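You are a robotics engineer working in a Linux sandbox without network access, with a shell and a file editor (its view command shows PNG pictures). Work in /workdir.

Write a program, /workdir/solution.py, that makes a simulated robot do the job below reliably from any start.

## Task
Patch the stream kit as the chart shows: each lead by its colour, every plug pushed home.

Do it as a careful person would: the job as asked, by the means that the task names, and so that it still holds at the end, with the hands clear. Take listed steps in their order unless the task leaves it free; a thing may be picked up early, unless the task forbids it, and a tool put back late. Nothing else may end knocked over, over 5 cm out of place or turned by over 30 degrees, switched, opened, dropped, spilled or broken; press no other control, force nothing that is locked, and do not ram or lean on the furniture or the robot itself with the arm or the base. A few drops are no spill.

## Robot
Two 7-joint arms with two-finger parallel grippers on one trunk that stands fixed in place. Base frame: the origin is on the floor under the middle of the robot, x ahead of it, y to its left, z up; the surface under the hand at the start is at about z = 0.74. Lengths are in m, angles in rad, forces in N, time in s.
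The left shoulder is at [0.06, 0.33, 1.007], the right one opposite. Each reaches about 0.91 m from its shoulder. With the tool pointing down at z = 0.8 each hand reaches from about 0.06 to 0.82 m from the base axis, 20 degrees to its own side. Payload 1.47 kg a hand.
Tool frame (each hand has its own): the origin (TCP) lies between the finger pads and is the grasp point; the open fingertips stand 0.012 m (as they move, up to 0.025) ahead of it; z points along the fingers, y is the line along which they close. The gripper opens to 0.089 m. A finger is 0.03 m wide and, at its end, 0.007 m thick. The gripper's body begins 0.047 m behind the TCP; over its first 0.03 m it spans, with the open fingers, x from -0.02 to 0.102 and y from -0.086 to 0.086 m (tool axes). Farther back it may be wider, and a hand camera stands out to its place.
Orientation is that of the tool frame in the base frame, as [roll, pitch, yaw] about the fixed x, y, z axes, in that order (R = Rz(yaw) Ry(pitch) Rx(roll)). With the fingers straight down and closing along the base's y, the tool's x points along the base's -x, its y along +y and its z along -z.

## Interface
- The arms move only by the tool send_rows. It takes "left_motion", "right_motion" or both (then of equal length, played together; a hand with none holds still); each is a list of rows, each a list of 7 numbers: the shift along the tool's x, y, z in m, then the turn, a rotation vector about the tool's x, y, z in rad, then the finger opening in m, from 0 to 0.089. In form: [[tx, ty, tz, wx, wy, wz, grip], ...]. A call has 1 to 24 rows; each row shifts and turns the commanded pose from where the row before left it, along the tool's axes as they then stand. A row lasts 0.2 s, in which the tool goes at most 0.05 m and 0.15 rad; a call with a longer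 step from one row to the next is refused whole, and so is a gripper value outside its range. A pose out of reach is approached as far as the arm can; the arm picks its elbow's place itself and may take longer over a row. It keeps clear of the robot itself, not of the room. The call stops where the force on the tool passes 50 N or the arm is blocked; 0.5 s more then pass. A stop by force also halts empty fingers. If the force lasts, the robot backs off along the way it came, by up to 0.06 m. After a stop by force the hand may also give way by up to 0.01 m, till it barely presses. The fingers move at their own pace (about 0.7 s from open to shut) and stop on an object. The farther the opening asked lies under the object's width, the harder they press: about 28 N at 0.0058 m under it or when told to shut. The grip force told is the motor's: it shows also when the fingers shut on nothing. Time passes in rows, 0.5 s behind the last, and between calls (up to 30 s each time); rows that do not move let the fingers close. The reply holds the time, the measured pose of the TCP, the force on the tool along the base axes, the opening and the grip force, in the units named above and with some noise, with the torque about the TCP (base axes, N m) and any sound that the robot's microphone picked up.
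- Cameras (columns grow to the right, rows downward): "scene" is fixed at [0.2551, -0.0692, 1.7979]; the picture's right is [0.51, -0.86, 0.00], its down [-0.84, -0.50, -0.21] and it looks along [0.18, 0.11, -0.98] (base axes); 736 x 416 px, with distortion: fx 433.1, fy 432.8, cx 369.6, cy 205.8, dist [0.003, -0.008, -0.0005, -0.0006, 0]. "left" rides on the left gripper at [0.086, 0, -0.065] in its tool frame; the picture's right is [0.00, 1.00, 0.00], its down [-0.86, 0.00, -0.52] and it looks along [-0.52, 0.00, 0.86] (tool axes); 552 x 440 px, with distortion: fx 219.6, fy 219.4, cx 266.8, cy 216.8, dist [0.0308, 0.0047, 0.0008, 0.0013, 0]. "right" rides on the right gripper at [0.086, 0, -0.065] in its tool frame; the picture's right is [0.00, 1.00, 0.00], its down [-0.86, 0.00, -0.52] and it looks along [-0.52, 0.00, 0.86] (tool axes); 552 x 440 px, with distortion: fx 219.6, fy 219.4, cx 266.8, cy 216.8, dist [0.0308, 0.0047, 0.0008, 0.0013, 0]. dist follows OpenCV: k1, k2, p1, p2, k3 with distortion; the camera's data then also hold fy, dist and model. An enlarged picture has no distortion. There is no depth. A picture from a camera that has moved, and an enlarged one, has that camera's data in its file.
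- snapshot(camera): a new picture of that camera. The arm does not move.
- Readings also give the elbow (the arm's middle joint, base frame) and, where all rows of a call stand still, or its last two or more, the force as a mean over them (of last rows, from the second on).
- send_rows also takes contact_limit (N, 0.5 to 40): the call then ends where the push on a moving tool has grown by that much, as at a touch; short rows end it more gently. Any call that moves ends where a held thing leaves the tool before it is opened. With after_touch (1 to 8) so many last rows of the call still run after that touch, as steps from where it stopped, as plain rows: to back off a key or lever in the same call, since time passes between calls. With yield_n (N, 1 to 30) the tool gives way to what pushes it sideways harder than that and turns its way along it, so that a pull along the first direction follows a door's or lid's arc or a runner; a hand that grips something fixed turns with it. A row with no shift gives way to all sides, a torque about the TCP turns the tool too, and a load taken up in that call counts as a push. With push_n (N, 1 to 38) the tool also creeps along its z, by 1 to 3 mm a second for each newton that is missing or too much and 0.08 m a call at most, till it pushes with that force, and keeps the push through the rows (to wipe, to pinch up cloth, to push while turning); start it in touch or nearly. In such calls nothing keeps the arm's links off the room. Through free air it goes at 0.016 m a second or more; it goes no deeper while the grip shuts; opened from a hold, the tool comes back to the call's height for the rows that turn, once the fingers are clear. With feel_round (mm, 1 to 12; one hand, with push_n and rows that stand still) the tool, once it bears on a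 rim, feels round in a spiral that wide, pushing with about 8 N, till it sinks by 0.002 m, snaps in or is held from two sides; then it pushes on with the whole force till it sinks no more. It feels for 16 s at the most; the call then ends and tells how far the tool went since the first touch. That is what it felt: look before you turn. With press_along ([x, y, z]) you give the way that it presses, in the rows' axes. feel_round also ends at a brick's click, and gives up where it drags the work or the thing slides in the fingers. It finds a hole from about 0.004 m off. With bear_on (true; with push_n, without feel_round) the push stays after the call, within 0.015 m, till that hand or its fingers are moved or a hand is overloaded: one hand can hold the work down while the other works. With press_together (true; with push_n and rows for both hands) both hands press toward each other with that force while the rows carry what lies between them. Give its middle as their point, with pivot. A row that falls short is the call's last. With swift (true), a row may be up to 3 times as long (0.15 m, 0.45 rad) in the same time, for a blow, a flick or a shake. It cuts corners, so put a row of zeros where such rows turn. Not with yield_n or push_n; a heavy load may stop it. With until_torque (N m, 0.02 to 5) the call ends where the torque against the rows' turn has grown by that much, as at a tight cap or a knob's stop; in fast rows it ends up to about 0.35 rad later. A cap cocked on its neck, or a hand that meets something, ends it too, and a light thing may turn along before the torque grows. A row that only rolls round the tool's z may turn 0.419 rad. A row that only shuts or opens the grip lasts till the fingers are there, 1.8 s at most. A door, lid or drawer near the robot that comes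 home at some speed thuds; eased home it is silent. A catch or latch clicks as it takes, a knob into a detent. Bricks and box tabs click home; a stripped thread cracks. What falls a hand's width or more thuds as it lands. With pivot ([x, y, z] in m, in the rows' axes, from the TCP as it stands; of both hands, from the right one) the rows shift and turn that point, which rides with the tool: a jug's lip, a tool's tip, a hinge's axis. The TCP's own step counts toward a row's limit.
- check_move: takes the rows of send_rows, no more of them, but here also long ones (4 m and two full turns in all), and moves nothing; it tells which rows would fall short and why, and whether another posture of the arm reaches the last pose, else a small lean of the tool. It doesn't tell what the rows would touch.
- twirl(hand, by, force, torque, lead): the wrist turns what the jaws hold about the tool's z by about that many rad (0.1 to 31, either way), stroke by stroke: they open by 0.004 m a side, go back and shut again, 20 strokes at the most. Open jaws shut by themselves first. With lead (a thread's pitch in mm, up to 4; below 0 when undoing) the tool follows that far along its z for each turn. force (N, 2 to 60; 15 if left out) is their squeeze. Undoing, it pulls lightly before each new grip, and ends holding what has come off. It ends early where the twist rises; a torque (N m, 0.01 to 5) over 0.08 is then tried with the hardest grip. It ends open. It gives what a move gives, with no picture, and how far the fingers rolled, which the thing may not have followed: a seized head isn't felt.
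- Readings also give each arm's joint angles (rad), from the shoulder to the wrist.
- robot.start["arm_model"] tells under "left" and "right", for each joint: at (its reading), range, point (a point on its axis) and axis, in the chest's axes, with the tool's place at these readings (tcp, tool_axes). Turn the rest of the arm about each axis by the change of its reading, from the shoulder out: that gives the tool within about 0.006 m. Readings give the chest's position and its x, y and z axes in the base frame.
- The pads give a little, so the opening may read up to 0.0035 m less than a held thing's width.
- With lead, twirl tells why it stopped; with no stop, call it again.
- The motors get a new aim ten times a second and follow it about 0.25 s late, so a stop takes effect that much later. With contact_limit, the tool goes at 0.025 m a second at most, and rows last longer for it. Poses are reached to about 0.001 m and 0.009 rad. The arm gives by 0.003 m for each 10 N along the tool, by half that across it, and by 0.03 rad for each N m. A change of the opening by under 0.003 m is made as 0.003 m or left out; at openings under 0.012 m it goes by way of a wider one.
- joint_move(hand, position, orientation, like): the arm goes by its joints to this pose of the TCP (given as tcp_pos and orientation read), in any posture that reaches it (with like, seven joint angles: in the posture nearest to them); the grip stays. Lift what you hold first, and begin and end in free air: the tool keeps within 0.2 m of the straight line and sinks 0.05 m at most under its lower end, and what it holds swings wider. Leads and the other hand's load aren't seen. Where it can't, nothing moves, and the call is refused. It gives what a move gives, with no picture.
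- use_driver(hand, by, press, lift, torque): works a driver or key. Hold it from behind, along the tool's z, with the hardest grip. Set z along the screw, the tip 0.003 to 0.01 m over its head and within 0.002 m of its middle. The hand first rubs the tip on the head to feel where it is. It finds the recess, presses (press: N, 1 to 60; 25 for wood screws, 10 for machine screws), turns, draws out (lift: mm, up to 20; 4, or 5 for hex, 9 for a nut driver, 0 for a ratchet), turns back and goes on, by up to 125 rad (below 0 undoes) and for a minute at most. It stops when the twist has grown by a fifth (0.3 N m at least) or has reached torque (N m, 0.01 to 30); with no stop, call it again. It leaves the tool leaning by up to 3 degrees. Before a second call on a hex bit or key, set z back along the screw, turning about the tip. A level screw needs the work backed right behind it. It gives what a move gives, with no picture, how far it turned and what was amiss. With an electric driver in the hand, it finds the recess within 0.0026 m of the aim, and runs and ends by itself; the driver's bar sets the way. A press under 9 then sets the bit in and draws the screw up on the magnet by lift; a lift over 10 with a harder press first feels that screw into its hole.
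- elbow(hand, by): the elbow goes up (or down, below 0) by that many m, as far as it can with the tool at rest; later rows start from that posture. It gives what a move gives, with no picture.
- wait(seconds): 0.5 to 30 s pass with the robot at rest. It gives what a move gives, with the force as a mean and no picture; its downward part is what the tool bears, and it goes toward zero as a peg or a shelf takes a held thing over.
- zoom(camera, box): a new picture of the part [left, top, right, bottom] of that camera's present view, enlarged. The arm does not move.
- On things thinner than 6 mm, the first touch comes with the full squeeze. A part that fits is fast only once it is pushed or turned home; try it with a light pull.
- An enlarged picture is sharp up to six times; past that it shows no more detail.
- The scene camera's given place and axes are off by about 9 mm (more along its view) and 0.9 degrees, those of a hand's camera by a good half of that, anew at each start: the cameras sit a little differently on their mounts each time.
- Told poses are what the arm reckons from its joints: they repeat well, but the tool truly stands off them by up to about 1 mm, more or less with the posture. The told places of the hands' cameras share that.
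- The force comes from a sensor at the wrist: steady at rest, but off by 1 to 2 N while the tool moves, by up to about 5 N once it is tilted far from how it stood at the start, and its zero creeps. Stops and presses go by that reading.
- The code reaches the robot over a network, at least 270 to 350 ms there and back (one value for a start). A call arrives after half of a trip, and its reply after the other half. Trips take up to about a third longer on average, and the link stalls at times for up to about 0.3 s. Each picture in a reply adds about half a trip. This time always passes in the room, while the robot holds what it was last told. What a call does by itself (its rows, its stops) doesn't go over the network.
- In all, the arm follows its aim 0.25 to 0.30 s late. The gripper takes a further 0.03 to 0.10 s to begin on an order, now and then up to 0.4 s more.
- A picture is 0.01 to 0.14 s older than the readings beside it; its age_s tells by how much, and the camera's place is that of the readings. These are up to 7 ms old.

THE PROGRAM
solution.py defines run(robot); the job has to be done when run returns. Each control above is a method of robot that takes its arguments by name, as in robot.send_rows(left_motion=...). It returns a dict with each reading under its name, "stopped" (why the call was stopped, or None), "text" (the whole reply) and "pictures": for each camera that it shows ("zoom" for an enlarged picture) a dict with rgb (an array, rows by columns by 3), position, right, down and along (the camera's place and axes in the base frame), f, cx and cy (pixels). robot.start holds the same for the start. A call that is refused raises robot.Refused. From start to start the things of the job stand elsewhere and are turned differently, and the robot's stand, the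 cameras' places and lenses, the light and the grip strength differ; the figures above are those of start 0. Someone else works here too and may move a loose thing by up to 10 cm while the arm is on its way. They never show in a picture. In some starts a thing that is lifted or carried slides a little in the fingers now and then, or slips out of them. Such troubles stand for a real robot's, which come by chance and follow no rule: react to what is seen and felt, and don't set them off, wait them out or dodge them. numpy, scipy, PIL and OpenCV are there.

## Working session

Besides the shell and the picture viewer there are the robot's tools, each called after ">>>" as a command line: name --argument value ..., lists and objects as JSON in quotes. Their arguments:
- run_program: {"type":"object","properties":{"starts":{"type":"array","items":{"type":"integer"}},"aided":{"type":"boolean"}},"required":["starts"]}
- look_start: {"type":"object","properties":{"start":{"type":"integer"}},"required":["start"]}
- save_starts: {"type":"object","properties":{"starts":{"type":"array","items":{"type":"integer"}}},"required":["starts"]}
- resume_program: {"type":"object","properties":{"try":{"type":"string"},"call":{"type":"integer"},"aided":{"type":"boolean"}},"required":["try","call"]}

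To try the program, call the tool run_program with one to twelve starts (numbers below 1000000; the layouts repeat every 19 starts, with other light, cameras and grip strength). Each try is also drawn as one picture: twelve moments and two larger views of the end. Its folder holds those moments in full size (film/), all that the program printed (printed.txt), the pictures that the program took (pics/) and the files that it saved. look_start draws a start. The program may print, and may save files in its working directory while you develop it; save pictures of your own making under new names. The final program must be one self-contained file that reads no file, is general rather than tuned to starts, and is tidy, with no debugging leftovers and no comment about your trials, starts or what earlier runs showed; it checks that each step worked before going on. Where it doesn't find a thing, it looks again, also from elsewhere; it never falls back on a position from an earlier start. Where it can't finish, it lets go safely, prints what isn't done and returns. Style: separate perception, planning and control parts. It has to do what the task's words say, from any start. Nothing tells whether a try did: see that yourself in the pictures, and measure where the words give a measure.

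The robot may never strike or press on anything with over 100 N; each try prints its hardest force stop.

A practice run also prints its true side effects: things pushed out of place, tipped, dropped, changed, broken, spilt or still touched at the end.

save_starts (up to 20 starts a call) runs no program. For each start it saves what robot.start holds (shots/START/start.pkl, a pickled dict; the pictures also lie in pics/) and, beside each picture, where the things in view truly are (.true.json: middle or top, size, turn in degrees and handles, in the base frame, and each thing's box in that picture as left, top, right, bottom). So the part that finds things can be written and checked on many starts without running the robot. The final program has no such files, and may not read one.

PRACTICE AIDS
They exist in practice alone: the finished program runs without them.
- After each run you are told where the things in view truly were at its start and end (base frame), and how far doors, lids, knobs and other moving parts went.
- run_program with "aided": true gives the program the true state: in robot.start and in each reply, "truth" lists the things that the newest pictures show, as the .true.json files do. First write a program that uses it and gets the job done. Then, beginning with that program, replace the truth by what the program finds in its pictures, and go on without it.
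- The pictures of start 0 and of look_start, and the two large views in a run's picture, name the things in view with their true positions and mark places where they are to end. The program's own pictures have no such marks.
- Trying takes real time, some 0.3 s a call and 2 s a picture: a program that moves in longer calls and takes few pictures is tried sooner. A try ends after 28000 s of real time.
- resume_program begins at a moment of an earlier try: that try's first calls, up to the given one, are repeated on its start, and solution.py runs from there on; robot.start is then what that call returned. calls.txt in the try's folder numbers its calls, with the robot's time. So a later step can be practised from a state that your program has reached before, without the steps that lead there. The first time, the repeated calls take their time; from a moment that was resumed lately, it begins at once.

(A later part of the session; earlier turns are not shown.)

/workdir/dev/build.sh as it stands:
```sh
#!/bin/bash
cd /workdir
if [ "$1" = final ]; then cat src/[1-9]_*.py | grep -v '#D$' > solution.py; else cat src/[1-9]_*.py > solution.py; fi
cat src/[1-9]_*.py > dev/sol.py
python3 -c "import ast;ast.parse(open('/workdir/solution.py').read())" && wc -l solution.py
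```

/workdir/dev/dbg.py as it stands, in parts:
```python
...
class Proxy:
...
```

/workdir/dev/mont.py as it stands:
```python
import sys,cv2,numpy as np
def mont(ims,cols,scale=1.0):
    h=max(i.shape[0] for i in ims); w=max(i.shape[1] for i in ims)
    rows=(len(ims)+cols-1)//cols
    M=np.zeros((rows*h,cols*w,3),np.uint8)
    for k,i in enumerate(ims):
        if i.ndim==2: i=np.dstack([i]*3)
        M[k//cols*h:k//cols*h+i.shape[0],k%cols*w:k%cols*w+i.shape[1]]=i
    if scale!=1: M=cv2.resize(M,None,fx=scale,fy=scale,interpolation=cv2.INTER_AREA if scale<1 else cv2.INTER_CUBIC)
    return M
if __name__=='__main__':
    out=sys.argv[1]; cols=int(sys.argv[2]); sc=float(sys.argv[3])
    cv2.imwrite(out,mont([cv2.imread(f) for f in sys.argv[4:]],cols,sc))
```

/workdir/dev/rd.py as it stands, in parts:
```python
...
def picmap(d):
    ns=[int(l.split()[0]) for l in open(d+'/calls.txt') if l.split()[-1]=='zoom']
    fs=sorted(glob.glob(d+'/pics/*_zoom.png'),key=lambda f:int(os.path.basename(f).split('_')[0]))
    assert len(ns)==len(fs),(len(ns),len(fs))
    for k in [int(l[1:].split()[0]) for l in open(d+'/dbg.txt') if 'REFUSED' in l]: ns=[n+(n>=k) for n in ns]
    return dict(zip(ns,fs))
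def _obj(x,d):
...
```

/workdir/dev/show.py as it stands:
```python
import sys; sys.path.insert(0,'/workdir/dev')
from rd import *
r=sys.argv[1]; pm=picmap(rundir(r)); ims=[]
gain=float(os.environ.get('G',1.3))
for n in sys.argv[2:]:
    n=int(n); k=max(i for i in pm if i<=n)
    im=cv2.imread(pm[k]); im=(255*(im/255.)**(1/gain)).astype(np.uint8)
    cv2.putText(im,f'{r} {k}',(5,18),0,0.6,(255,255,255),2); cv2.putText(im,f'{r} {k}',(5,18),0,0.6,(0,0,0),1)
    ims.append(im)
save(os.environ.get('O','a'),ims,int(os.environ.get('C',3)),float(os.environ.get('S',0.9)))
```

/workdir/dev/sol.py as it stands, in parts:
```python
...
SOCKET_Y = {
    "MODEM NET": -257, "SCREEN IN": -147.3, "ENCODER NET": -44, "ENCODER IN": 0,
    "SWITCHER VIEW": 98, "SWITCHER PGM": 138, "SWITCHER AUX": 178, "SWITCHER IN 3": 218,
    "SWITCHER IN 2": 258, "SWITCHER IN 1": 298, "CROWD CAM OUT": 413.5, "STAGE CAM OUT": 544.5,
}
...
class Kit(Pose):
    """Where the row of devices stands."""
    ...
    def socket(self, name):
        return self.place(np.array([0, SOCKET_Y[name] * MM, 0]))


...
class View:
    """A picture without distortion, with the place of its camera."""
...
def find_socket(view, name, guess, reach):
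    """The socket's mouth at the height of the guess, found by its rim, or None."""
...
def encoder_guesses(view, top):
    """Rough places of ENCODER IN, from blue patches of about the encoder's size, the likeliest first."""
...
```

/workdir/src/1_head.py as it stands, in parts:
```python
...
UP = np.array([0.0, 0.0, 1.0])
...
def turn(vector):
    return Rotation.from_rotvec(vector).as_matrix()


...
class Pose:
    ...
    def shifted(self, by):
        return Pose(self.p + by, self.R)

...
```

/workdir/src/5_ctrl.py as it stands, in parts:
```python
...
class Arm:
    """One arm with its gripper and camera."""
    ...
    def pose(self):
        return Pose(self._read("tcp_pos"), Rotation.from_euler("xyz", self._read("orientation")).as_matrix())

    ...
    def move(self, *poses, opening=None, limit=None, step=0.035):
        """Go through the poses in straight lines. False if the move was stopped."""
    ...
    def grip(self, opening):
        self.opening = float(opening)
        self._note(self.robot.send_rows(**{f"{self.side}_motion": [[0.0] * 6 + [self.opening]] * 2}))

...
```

View /workdir/v/a.png

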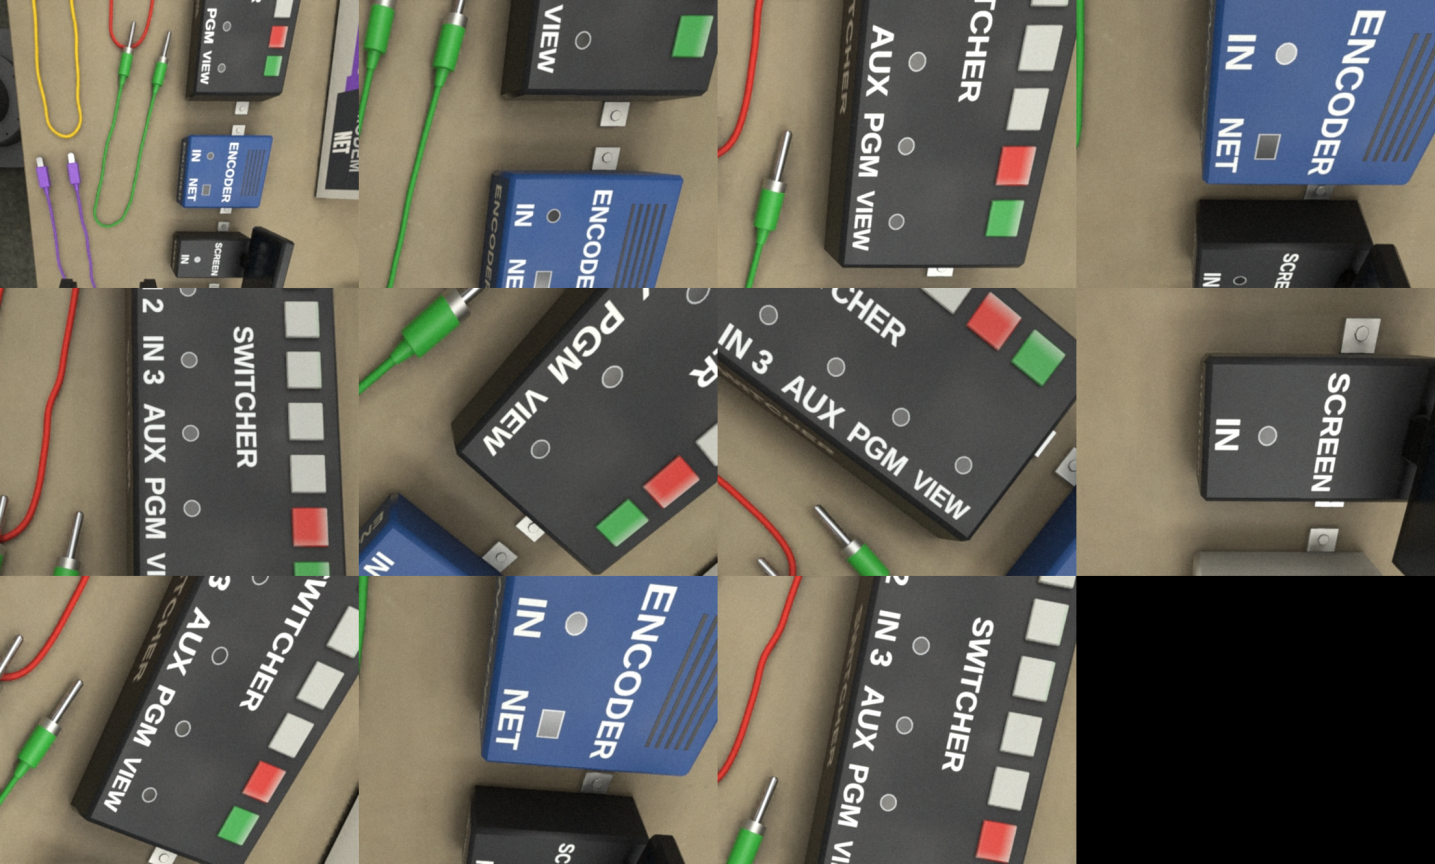

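View /workdir/v/b.png

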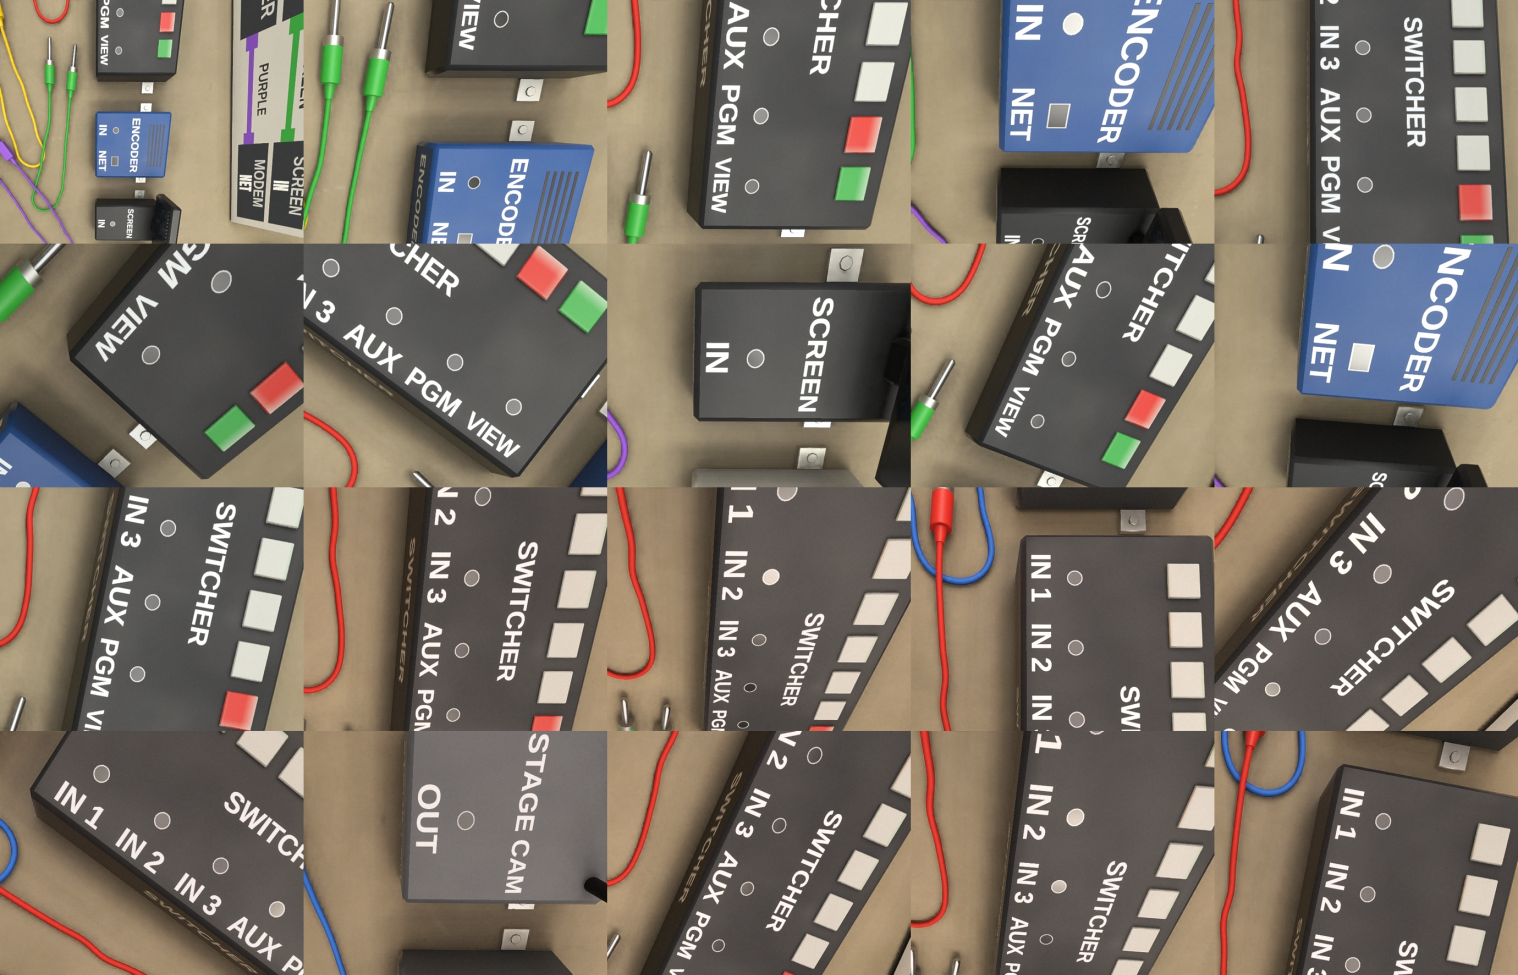

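```bash
cd /workdir; cat runs/025_start27/pics/014_zoom.json; cat > dev/pic.py <<'E'
import sys,json,glob,os; sys.path.insert(0,'/workdir/dev')
import cv2,numpy as np
import sol,dbg
from sol import *
from mont import mont
def load(f,corr=np.zeros(6)):
    j=json.load(open(f[:-4]+'.json'))
    j['rgb']=cv2.imread(f)[:,:,::-1]
    v=View(j,corr); v.n=int(os.path.basename(f).split('_')[0]); v.path=f
    return v
def zooms(run): return sorted(glob.glob(f'/workdir/runs/{run}/pics/*_zoom.png'),key=lambda f:int(os.path.basename(f).split('_')[0]))
E
cat > /tmp/t.py <<'E'
import sys; sys.path.insert(0,'/workdir/dev')
from pic import *
dbg.QUIET[0]=False
vs=[load(f) for f in zooms(sys.argv[1])]
top=0.785
g=encoder_guesses(vs[0],top); print(g)
spot=find_socket(vs[1],"ENCODER IN",g[0],0.03); print(spot)
kit=Kit(spot,np.eye(3))
for i,v in enumerate(vs[2:20]):
    print(i,v.n)
    for name in SOCKET_Y: find_socket(v,name,kit.socket(name),0.018)
E
python3 /tmp/t.py 025_start27
```

```text
{"position": [0.4598, -0.0405, 1.0391], "right": [1.0, -0.0031, 0.0013], "down": [-0.0033, -0.9393, 0.3433], "along": [0.0002, -0.3433, -0.9393], "f": 728.0, "cx": 3.0, "cy": 490.8, "age_s": 0.043}[array([ 0.5388, -0.1748,  0.785 ])]
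      socket ENCODER IN 1.12 [13.5  -1.95]
[ 0.5523 -0.1767  0.785 ]
0 14
      socket SWITCHER VIEW 0.28 [1.5  0.15]
      socket SWITCHER PGM 0.67 [-16.05  -0.75]
      socket SWITCHER AUX 0.24 [ 1.95 -4.2 ]
1 17
      socket ENCODER NET 0.39 [  2.4 -15.3]
      socket ENCODER IN 0.18 [ 4.95 15.75]
2 19
      socket SWITCHER PGM 0.82 [-13.95   1.65]
      socket SWITCHER AUX 0.25 [ 3.9 -1.8]
      socket SWITCHER IN 3 0.3 [-13.5  -12.75]
3 22
      socket SWITCHER VIEW 0.26 [ 5.25 -5.4 ]
      socket SWITCHER PGM 0.78 [-12.15  -6.75]
4 24
      socket SWITCHER VIEW 0.21 [-12.    3.9]
      socket SWITCHER PGM 0.8 [-12.15   4.2 ]
      socket SWITCHER AUX 0.2 [ 7.2 16.2]
      socket SWITCHER IN 3 0.36 [ 6.15 -1.5 ]
5 27
      socket SCREEN IN 0.18 [1.35 5.4 ]
6 29
      socket SWITCHER VIEW 0.74 [ 0.75 -3.  ]
      socket SWITCHER PGM 0.68 [ 1.05 -5.1 ]
      socket SWITCHER AUX 1.14 [ 1.2 -7.2]
7 32
      socket ENCODER NET 0.3 [14.85 -4.8 ]
      socket ENCODER IN 0.12 [ 14.25 -16.5 ]
8 34
      socket SWITCHER PGM 0.64 [-15.9    0.45]
      socket SWITCHER AUX 0.29 [ 1.95 -3.  ]
      socket SWITCHER IN 3 0.31 [ 2.1  -5.25]
```

View /workdir/runs/025_start32/film.png

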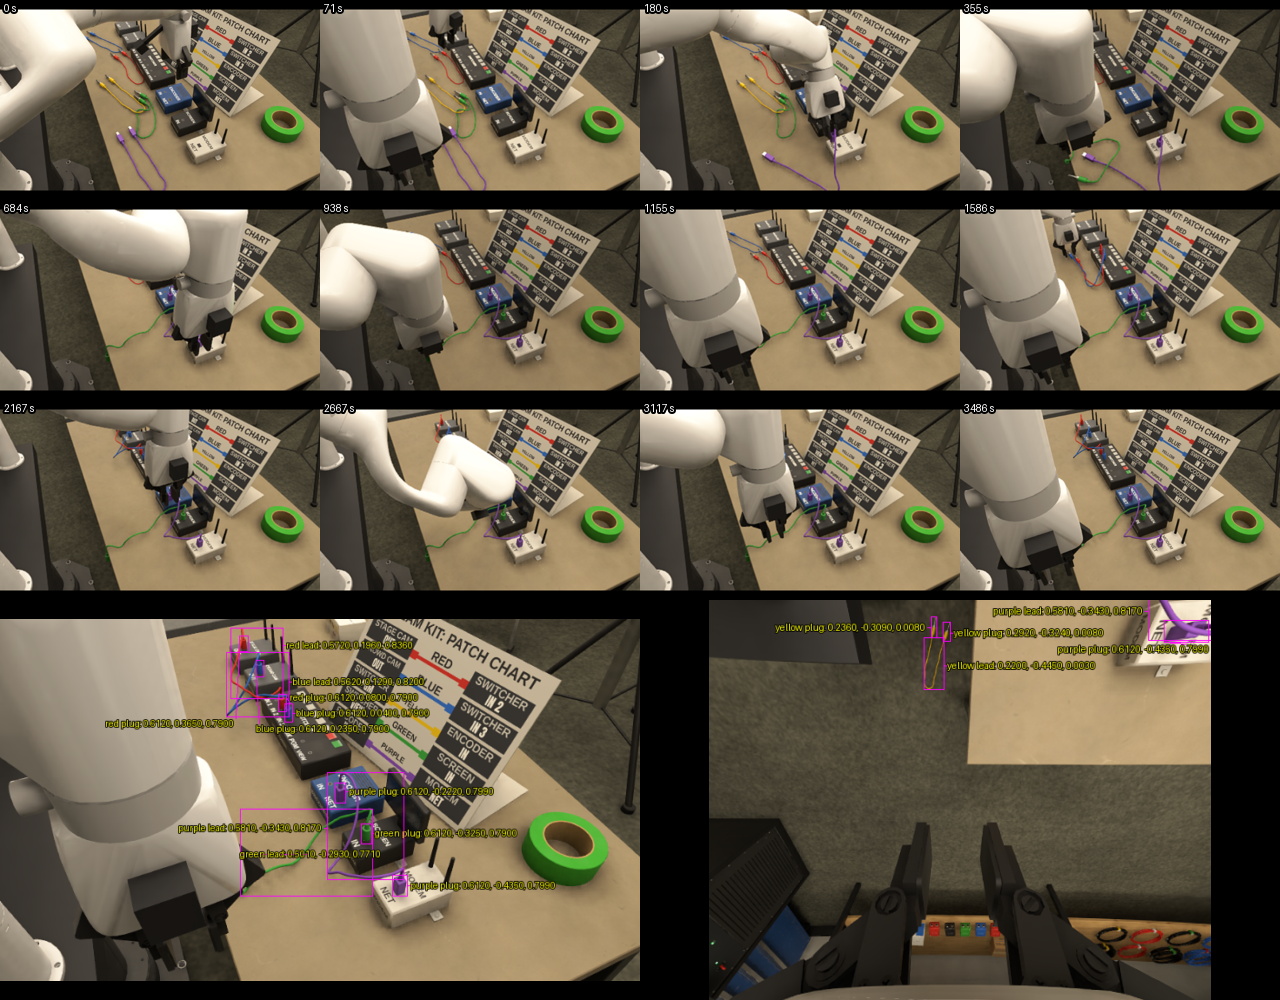

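```bash
cd /workdir; ls runs/025_start32/pics | grep -c zoom.png; sed -n 40,330p runs/025_start32/calls.txt | awk '{printf "%s:%s:%s ", $1,$2,substr($4,1,4)} END{print ""}'; grep -n -i "stop" runs/025_start24/calls.txt runs/025_start25/calls.txt | head
```

```text
800
40:62.8:zoom 41:65.4:join 42:65.7:zoom 43:67.7:join 44:68.0:zoom 45:70.5:join 46:70.8:zoom 47:73.3:join 48:73.7:zoom 49:76.0:join 50:76.3:zoom 51:80.0:join 52:81.5:join 53:81.9:zoom 54:83.4:join 55:83.7:zoom 56:86.5:join 57:86.8:zoom 58:89.8:join 59:90.1:zoom 60:99.0:join 61:99.4:chec 62:106.2:send 63:106.5:zoom 64:108.5:send 65:110.2:send 66:111.5:send 67:115.0:send 68:120.8:send 69:124.2:send 70:125.7:send 71:134.1:send 72:135.6:join 73:136.0:zoom 74:137.6:join 75:137.9:zoom 76:139.7:join 77:140.1:zoom 78:142.5:join 79:142.8:zoom 80:147.4:join 81:147.8:chec 82:153.9:send 83:154.3:zoom 84:156.4:send 85:159.0:send 86:160.3:send 87:163.8:send 88:164.2:zoom 89:166.2:chec 90:179.8:send 91:180.2:zoom 92:180.7:zoom 93:183.0:send 94:184.5:send 95:184.8:zoom 96:189.6:send 97:191.3:send 98:193.3:send 99:194.6:send 100:196.3:send 101:198.1:send 102:200.2:send 103:202.3:send 104:204.4:send 105:206.4:send 106:208.6:send 107:210.6:send 108:212.7:send 109:214.8:send 110:216.9:send 111:218.8:send 112:221.3:send 113:221.7:zoom 114:225.1:send 115:228.5:send 116:230.6:join 117:230.9:zoom 118:232.9:join 119:233.2:zoom 120:235.4:join 121:235.8:zoom 122:238.6:join 123:239.1:zoom 124:251.9:join 125:252.2:chec 126:258.3:send 127:260.0:send 128:261.8:send 129:263.0:send 130:270.3:send 131:275.7:send 132:284.0:send 133:285.6:send 134:293.9:send 135:298.4:join 136:298.6:zoom 137:300.2:join 138:300.6:zoom 139:302.6:join 140:303.0:zoom 141:305.3:join 142:305.6:zoom 143:308.0:join 144:308.4:zoom 145:310.4:join 146:310.8:zoom 147:313.0:join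 148:313.3:zoom 149:316.0:join 150:316.4:zoom 151:318.8:join 152:319.1:zoom 153:321.9:join 154:322.2:zoom 155:325.1:join 156:325.4:zoom 157:328.9:join 158:329.2:chec 159:336.1:send 160:336.4:zoom 161:338.5:send 162:340.2:send 163:341.5:send 164:342.9:send 165:345.0:send 166:352.8:send 167:354.8:join 168:355.1:zoom 169:356.7:join 170:357.0:zoom 171:358.8:join 172:359.1:zoom 173:361.7:join 174:362.0:zoom 175:365.1:join 176:365.5:chec 177:371.5:send 178:371.9:zoom 179:373.8:send 180:375.6:send 181:376.9:send 182:380.4:send 183:380.8:zoom 184:382.3:chec 185:397.8:send 186:401.2:send 187:401.6:zoom 188:402.1:zoom 189:404.4:send 190:405.8:send 191:406.1:zoom 192:409.6:send 193:411.7:send 194:413.8:send 195:415.9:send 196:417.9:send 197:420.0:send 198:422.1:send 199:424.2:send 200:426.3:send 201:428.1:send 202:430.6:send 203:431.0:zoom 204:434.4:send 205:438.0:send 206:441.0:join 207:441.4:zoom 208:442.9:join 209:443.2:zoom 210:445.1:join 211:445.4:zoom 212:448.4:join 213:448.8:zoom 214:452.2:join 215:452.5:chec 216:458.6:send 217:458.9:zoom 218:461.7:send 219:463.5:send 220:464.8:send 221:468.3:send 222:468.6:zoom 223:470.4:chec 224:485.2:send 225:491.1:send 226:491.5:zoom 227:491.9:zoom 228:494.2:send 229:495.6:send 230:495.9:zoom 231:500.4:send 232:502.1:send 233:504.3:send 234:505.6:send 235:507.3:send 236:508.9:send 237:511.0:send 238:513.1:send 239:515.2:send 240:517.2:send 241:519.3:send 242:521.4:send 243:523.4:send 244:525.4:send 245:527.9:send 246:528.2:zoom 247:531.6:send 248:535.1:send 249:537.8:join 250:538.1:zoom 251:541.3:join 252:544.5:join 253:544.8:zoom 254:548.1:join 255:550.7:join 256:551.0:zoom 257:553.0:join 258:554.7:join 259:555.0:zoom 260:557.1:join 261:559.4:join 262:559.7:zoom 263:562.5:join 264:562.9:zoom 265:566.7:join 266:567.0:zoom 267:568.8:join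 268:569.1:zoom 269:571.6:join 270:574.3:join 271:574.6:zoom 272:577.1:join 273:577.5:zoom 274:580.0:join 275:580.3:zoom 276:584.2:join 277:586.1:join 278:586.5:zoom 279:588.5:join 280:588.8:zoom 281:591.1:join 282:591.4:zoom 283:593.7:join 284:596.1:join 285:596.4:zoom 286:599.2:join 287:599.5:zoom 288:601.6:join 289:601.9:zoom 290:604.7:join 291:607.3:join 292:607.6:zoom 293:610.2:join 294:610.5:zoom 295:614.0:join 296:614.2:zoom 297:617.2:join 298:617.6:zoom 299:619.9:join 300:623.0:join 301:623.3:zoom 302:626.5:join 303:628.2:join 304:628.5:zoom 305:630.2:join 306:632.8:join 307:633.1:zoom 308:635.0:join 309:637.0:join 310:637.4:zoom 311:640.1:join 312:640.5:zoom 313:642.7:join 314:643.0:zoom 315:645.1:join 316:645.5:zoom 317:648.7:join 318:651.5:join 319:651.8:zoom 320:654.3:join 321:654.6:zoom 322:657.8:join 323:658.1:zoom 324:661.3:join 325:663.1:join 326:663.4:zoom 327:665.3:join 328:665.6:zoom 329:668.6:join 330:669.0:zoom 
```

```bash
cd /workdir; python3 - <<'E'
import re
s=open('dev/rd.py').read()
s=s.replace("""    for k in [int(l[1:].split()[0]) for l in open(d+'/dbg.txt') if 'REFUSED' in l]: ns=[n+(n>=k) for n in ns]\n""","")
open('dev/rd.py','w').write(s)
E
C=4 S=0.68 python3 dev/show.py 25.32 117 119 121 123 136 138 140 142 144 153 156 160 168 170 172 174
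```

```text
(no output)
```

View /workdir/v/a.png

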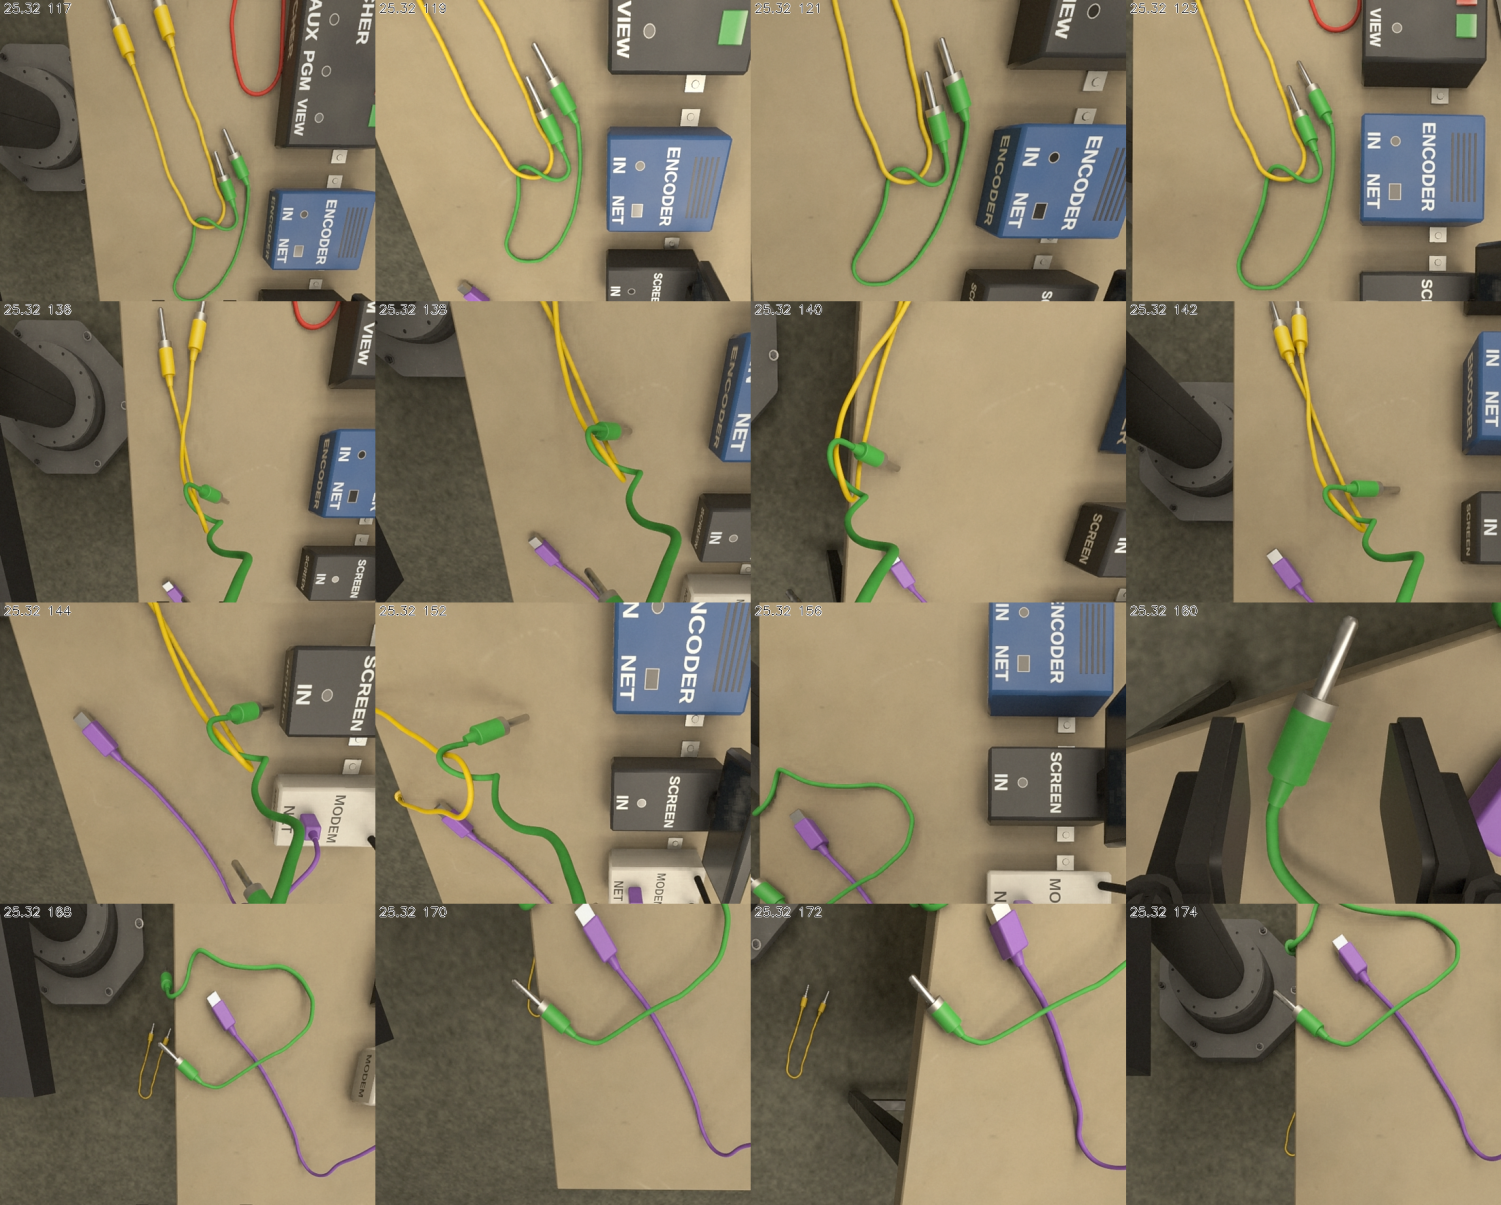

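```bash
cd /workdir; cp solution.py dev/final_025.py; cat > solution.py <<'E'
import numpy as np
def run(robot):
    s=robot.start
    print({k:v for k,v in s.items() if k.startswith('right_')})
    robot.snapshot(camera='right'); robot.snapshot(camera='scene')
    w=s['right_width']
    robot.send_rows(right_motion=[[0,0,0,0,0,0,0.06]]*6)
    robot.snapshot(camera='right')
    robot.send_rows(right_motion=[[0,0,0,0,0,0,0.089]]*6)
    robot.snapshot(camera='right')
E
```

```text
(no output)
```

>>> resume_program --try "025_start32" --call 134 --aided true

```text
start 32: the program ran to its end; ended at 301 s after 6 calls; force stops 0; side effects: feed green lead is still touched; picture: runs/026_start32/film.png
truly, at the start (base frame, m): red lead middle [0.553, 0.044, 0.743]; red plug middle [0.511, 0.169, 0.747], turned 35.0 degrees; red plug middle [0.554, 0.184, 0.747], turned 33.0 degrees; blue lead middle [0.502, 0.288, 0.743]; blue plug middle [0.414, 0.394, 0.747], turned 53.0 degrees; blue plug middle [0.453, 0.417, 0.747], turned 40.0 degrees; yellow lead middle [0.476, -0.113, 0.744]; yellow plug middle [0.407, 0.007, 0.747], turned -160.0 degrees; yellow plug middle [0.45, 0.022, 0.747], turned -160.0 degrees; green lead middle [0.515, -0.235, 0.745]; green plug middle [0.524, -0.143, 0.747], turned -159.0 degrees; green plug middle [0.536, -0.117, 0.747], turned -157.0 degrees; purple lead middle [0.442, -0.409, 0.743]; purple plug middle [0.402, -0.286, 0.747], turned -71.0 degrees; purple plug middle [0.447, -0.28, 0.747], turned -91.0 degrees; patch chart middle [0.839, -0.127, 0.873], turned -77.0 degrees
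truly, at the end (base frame, m): red lead middle [0.553, 0.044, 0.743]; red plug middle [0.511, 0.169, 0.747], turned 35.0 degrees; red plug middle [0.554, 0.184, 0.747], turned 33.0 degrees; blue lead middle [0.502, 0.288, 0.743]; blue plug middle [0.414, 0.394, 0.747], turned 53.0 degrees; blue plug middle [0.453, 0.417, 0.747], turned 40.0 degrees; yellow lead middle [0.423, -0.193, 0.771]; yellow plug middle [0.409, -0.062, 0.748], turned 176.0 degrees; yellow plug middle [0.451, -0.063, 0.748], turned 177.0 degrees; green lead middle [0.405, -0.306, 0.892]; green plug middle [0.404, -0.26, 0.761], turned -72.0 degrees; green plug middle [0.393, -0.285, 0.853], turned 52.0 degrees; purple lead middle [0.529, -0.485, 0.783]; purple plug middle [0.407, -0.367, 0.747], turned 37.0 degrees; purple plug middle [0.612, -0.435, 0.799], turned -90.0 degrees; patch chart middle [0.839, -0.127, 0.873], turned -77.0 degrees
{'right_tcp_pos': [0.4478, -0.3277, 0.9497], 'right_orientation': [-3.139, 0.0, -1.403], 'right_ft_force': [-0.2, -0.8, -0.7], 'right_moment': [0.14, -0.02, -0.01], 'right_width': 0.016, 'right_finger_force': 0.0, 'right_joint angles': [-0.059, -0.255, 0.063, 2.358, 0.017, 1.035, 1.395], 'right_elbow': [0.037, -0.3249, 1.3041]}
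```

```bash
cd /workdir; cp dev/final_025.py solution.py; ls runs/026_start32/pics | grep png; cd runs/026_start32; python3 ../../dev/mont.py ../../v/a.png 3 1 $(ls pics/*right.png | tail -3) $(ls pics/*scene.png | tail -1)
```

```text
168_right.png
169_scene.png
171_right.png
173_right.png
```

View /workdir/v/a.png

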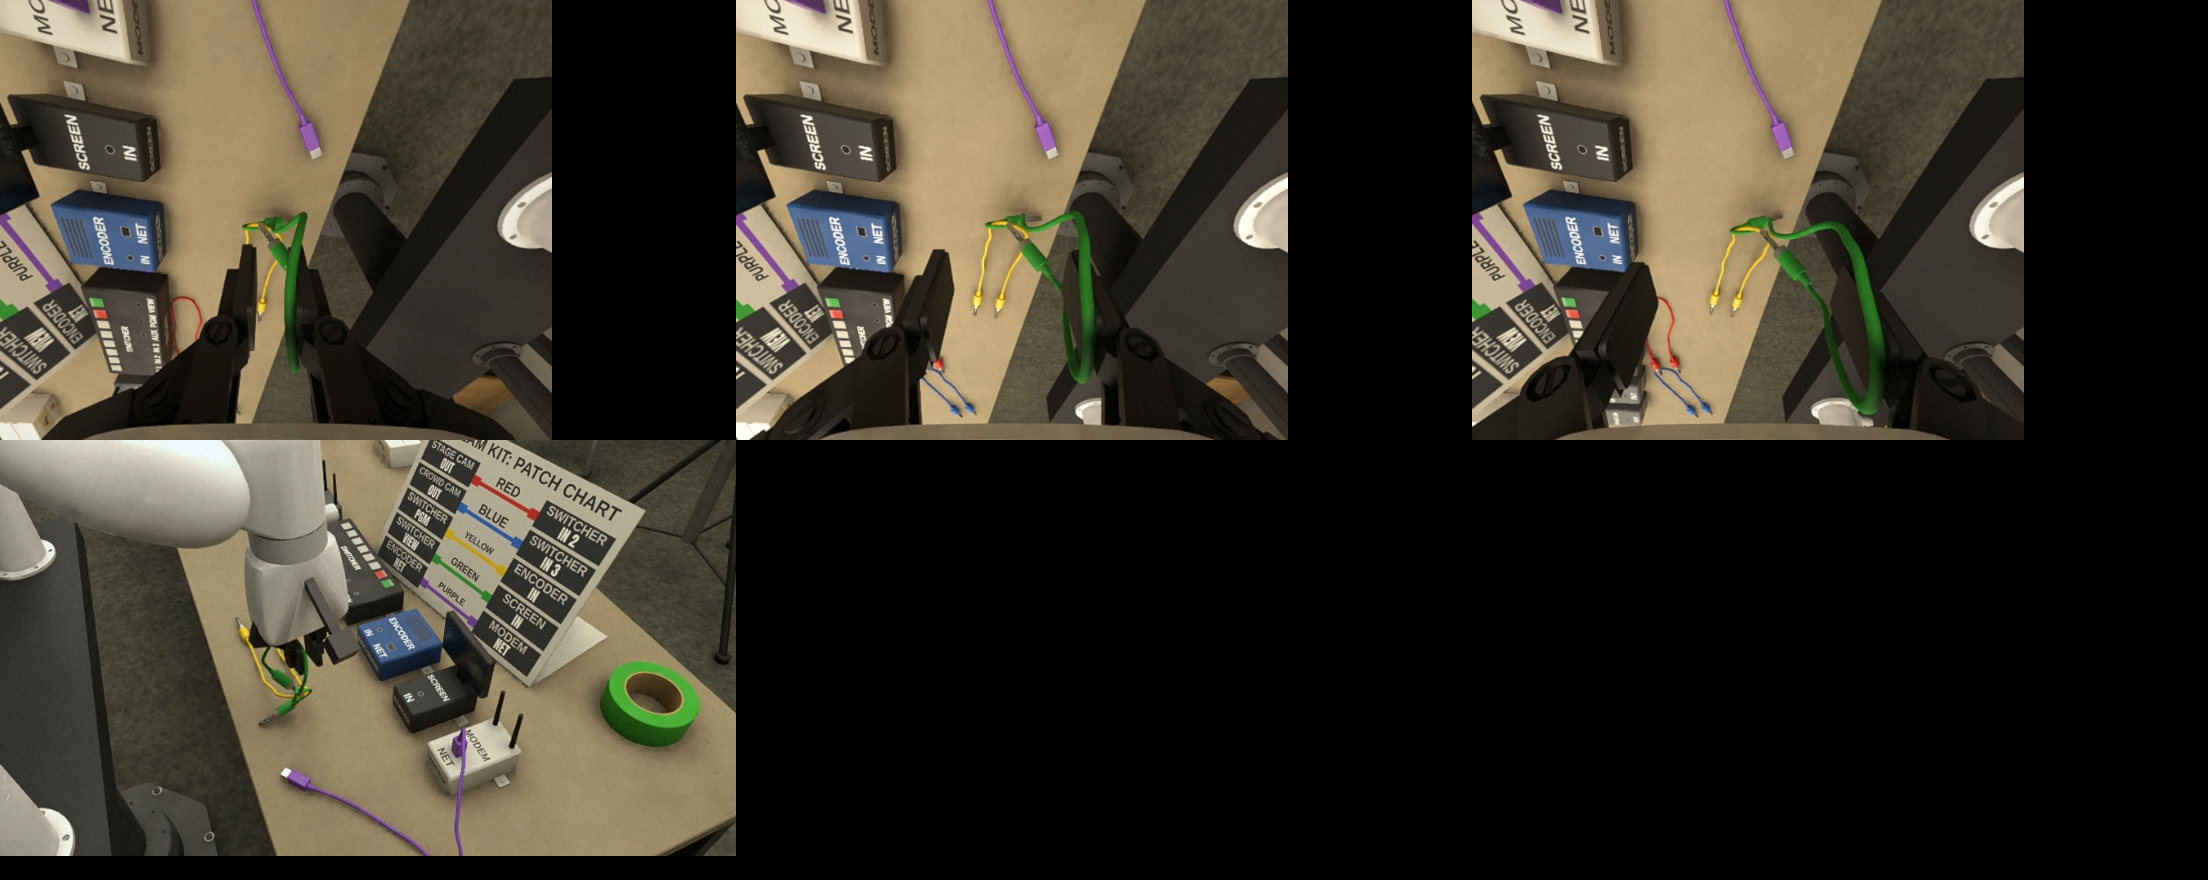

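View /workdir/runs/026_start32/film.png

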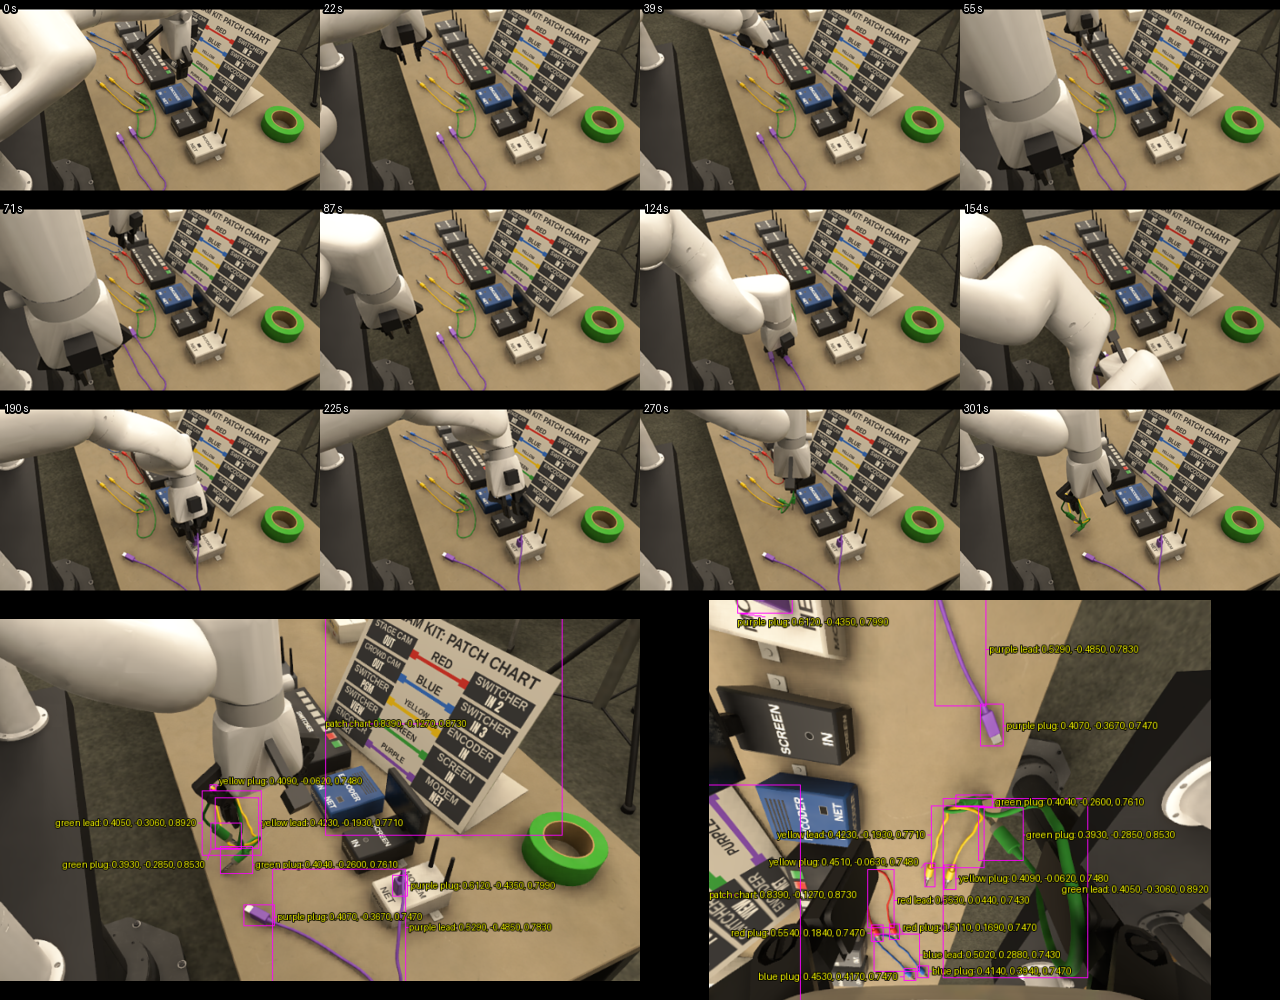

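```bash
cd /workdir; cat > dev/exp.sh <<'E'
#!/bin/bash
# usage: exp.sh body.py  -> solution.py = dev build + body (overrides run)
cd /workdir; dev/build.sh >/dev/null; cat "$1" >> solution.py
E
chmod +x dev/exp.sh; cat > /tmp/x1.py <<'E'

def arm_from(robot, side):
    import pickle
    st = pickle.load(open('/workdir/shots/0/start.pkl','rb'))
    readings = dict(robot.start)
    arm = Arm.__new__(Arm)
    arm.robot, arm.side, arm.readings = robot, side, readings
    arm.opening = readings[side+'_width']; arm.snapped=False
    return arm

def run(robot):
    robot = Proxy(robot)
    arm = arm_from(robot, 'right')
    def shot(tag):
        r = robot.snapshot(camera='right'); robot.snapshot(camera='scene'); say(tag, arm.pose.p, arm.force)
    top = arm.pose
    arm.move(top.shifted(-0.165*UP), limit=5); shot('low')
    arm.grip(0.089); shot('open')
    arm.move(top, limit=5); shot('up')
    arm.move(Pose(top.p-0.06*UP, top.R @ turn([1.0,0,0])), limit=5); shot('roll+')
    arm.move(Pose(top.p-0.06*UP, top.R @ turn([-1.0,0,0])), limit=5); shot('roll-')
    arm.move(top, limit=5); shot('up')
E
dev/exp.sh /tmp/x1.py
```

```text
(no output)
```

>>> resume_program --try "025_start32" --call 134 --aided true

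```text
start 32: the program ran to its end; ended at 329 s after 18 calls; force stops 0; side effects: none; picture: runs/027_start32/film.png
truly, at the start (base frame, m): red lead middle [0.553, 0.044, 0.743]; red plug middle [0.511, 0.169, 0.747], turned 35.0 degrees; red plug middle [0.554, 0.184, 0.747], turned 33.0 degrees; blue lead middle [0.502, 0.288, 0.743]; blue plug middle [0.414, 0.394, 0.747], turned 53.0 degrees; blue plug middle [0.453, 0.417, 0.747], turned 40.0 degrees; yellow lead middle [0.476, -0.113, 0.744]; yellow plug middle [0.407, 0.007, 0.747], turned -160.0 degrees; yellow plug middle [0.45, 0.022, 0.747], turned -160.0 degrees; green lead middle [0.515, -0.235, 0.745]; green plug middle [0.524, -0.143, 0.747], turned -159.0 degrees; green plug middle [0.536, -0.117, 0.747], turned -157.0 degrees; purple lead middle [0.442, -0.409, 0.743]; purple plug middle [0.402, -0.286, 0.747], turned -71.0 degrees; purple plug middle [0.447, -0.28, 0.747], turned -91.0 degrees; patch chart middle [0.839, -0.127, 0.873], turned -77.0 degrees
truly, at the end (base frame, m): red lead middle [0.553, 0.044, 0.743]; red plug middle [0.511, 0.169, 0.747], turned 35.0 degrees; red plug middle [0.554, 0.184, 0.747], turned 33.0 degrees; blue lead middle [0.502, 0.288, 0.743]; blue plug middle [0.414, 0.394, 0.747], turned 53.0 degrees; blue plug middle [0.453, 0.417, 0.747], turned 40.0 degrees; yellow lead middle [0.442, -0.186, 0.75]; yellow plug middle [0.411, -0.052, 0.748], turned -176.0 degrees; yellow plug middle [0.452, -0.05, 0.748], turned -178.0 degrees; green lead middle [0.443, -0.341, 0.764]; green plug middle [0.419, -0.255, 0.748], turned -87.0 degrees; green plug middle [0.433, -0.294, 0.748], turned 120.0 degrees; purple lead middle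 [0.529, -0.485, 0.783]; purple plug middle [0.407, -0.367, 0.747], turned 37.0 degrees; purple plug middle [0.612, -0.435, 0.799], turned -90.0 degrees
```

```bash
cd /workdir; cp dev/final_025.py solution.py; d=$(ls -d runs/* | tail -1); cut -c1-220 $d/dbg.txt; python3 dev/mont.py v/a.png 3 0.8 $(ls $d/pics/*right.png | tail -6)
```

```text
[  1  301.6]          . send_ r [0.4472, -0.3281, 0.785] F [-0.7, -1.1, 0.4] w 0.0163 q [-0.06, 0.09, 0.07, 2.55, -0.01, 0.5, 1.42] 
[  3  301.6] low [ 0.4472 -0.3281  0.785 ] [-0.7 -1.1  0.4]
[  4  304.5]          . send_ r [0.4472, -0.3281, 0.7851] F [-0.7, -0.9, 0.3] w 0.0887 q [-0.06, 0.09, 0.07, 2.55, -0.01, 0.5, 1.42] 
[  6  304.5] open [ 0.4472 -0.3281  0.7851] [-0.7 -0.9  0.3]
[  7  313.2]          . send_ r [0.4485, -0.3281, 0.9497] F [-0.6, -0.6, -0.5] w 0.0887 q [-0.06, -0.25, 0.06, 2.36, 0.02, 1.03, 1.39] 
[  9  313.2] up [ 0.4485 -0.3281  0.9497] [-0.6 -0.6 -0.5]
[ 10  318.0]          . send_ r [0.447, -0.3273, 0.8896] F [-0.5, -0.2, -0.1] w 0.0887 q [1.36, -0.39, -1.52, 3.12, -0.07, -0.88, 1.11] 
[ 12  318.0] roll+ [ 0.447  -0.3273  0.8896] [-0.5 -0.2 -0.1]
[ 13  323.4]          . send_ r [0.4479, -0.3267, 0.89] F [-0.6, -0.8, 0.1] w 0.0887 q [-0.07, 0.67, 0.18, 1.47, -0.15, 2.01, 1.55] 
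[ 15  323.4] roll- [ 0.4479 -0.3267  0.89  ] [-0.6 -0.8  0.1]
[ 16  327.9]          . send_ r [0.4477, -0.3285, 0.9496] F [0.1, -0.4, 0.0] w 0.0887 q [-0.17, -0.26, 0.16, 2.36, 0.05, 1.03, 1.36] 
[ 18  327.9] up [ 0.4477 -0.3285  0.9496] [ 0.1 -0.4  0. ]
```

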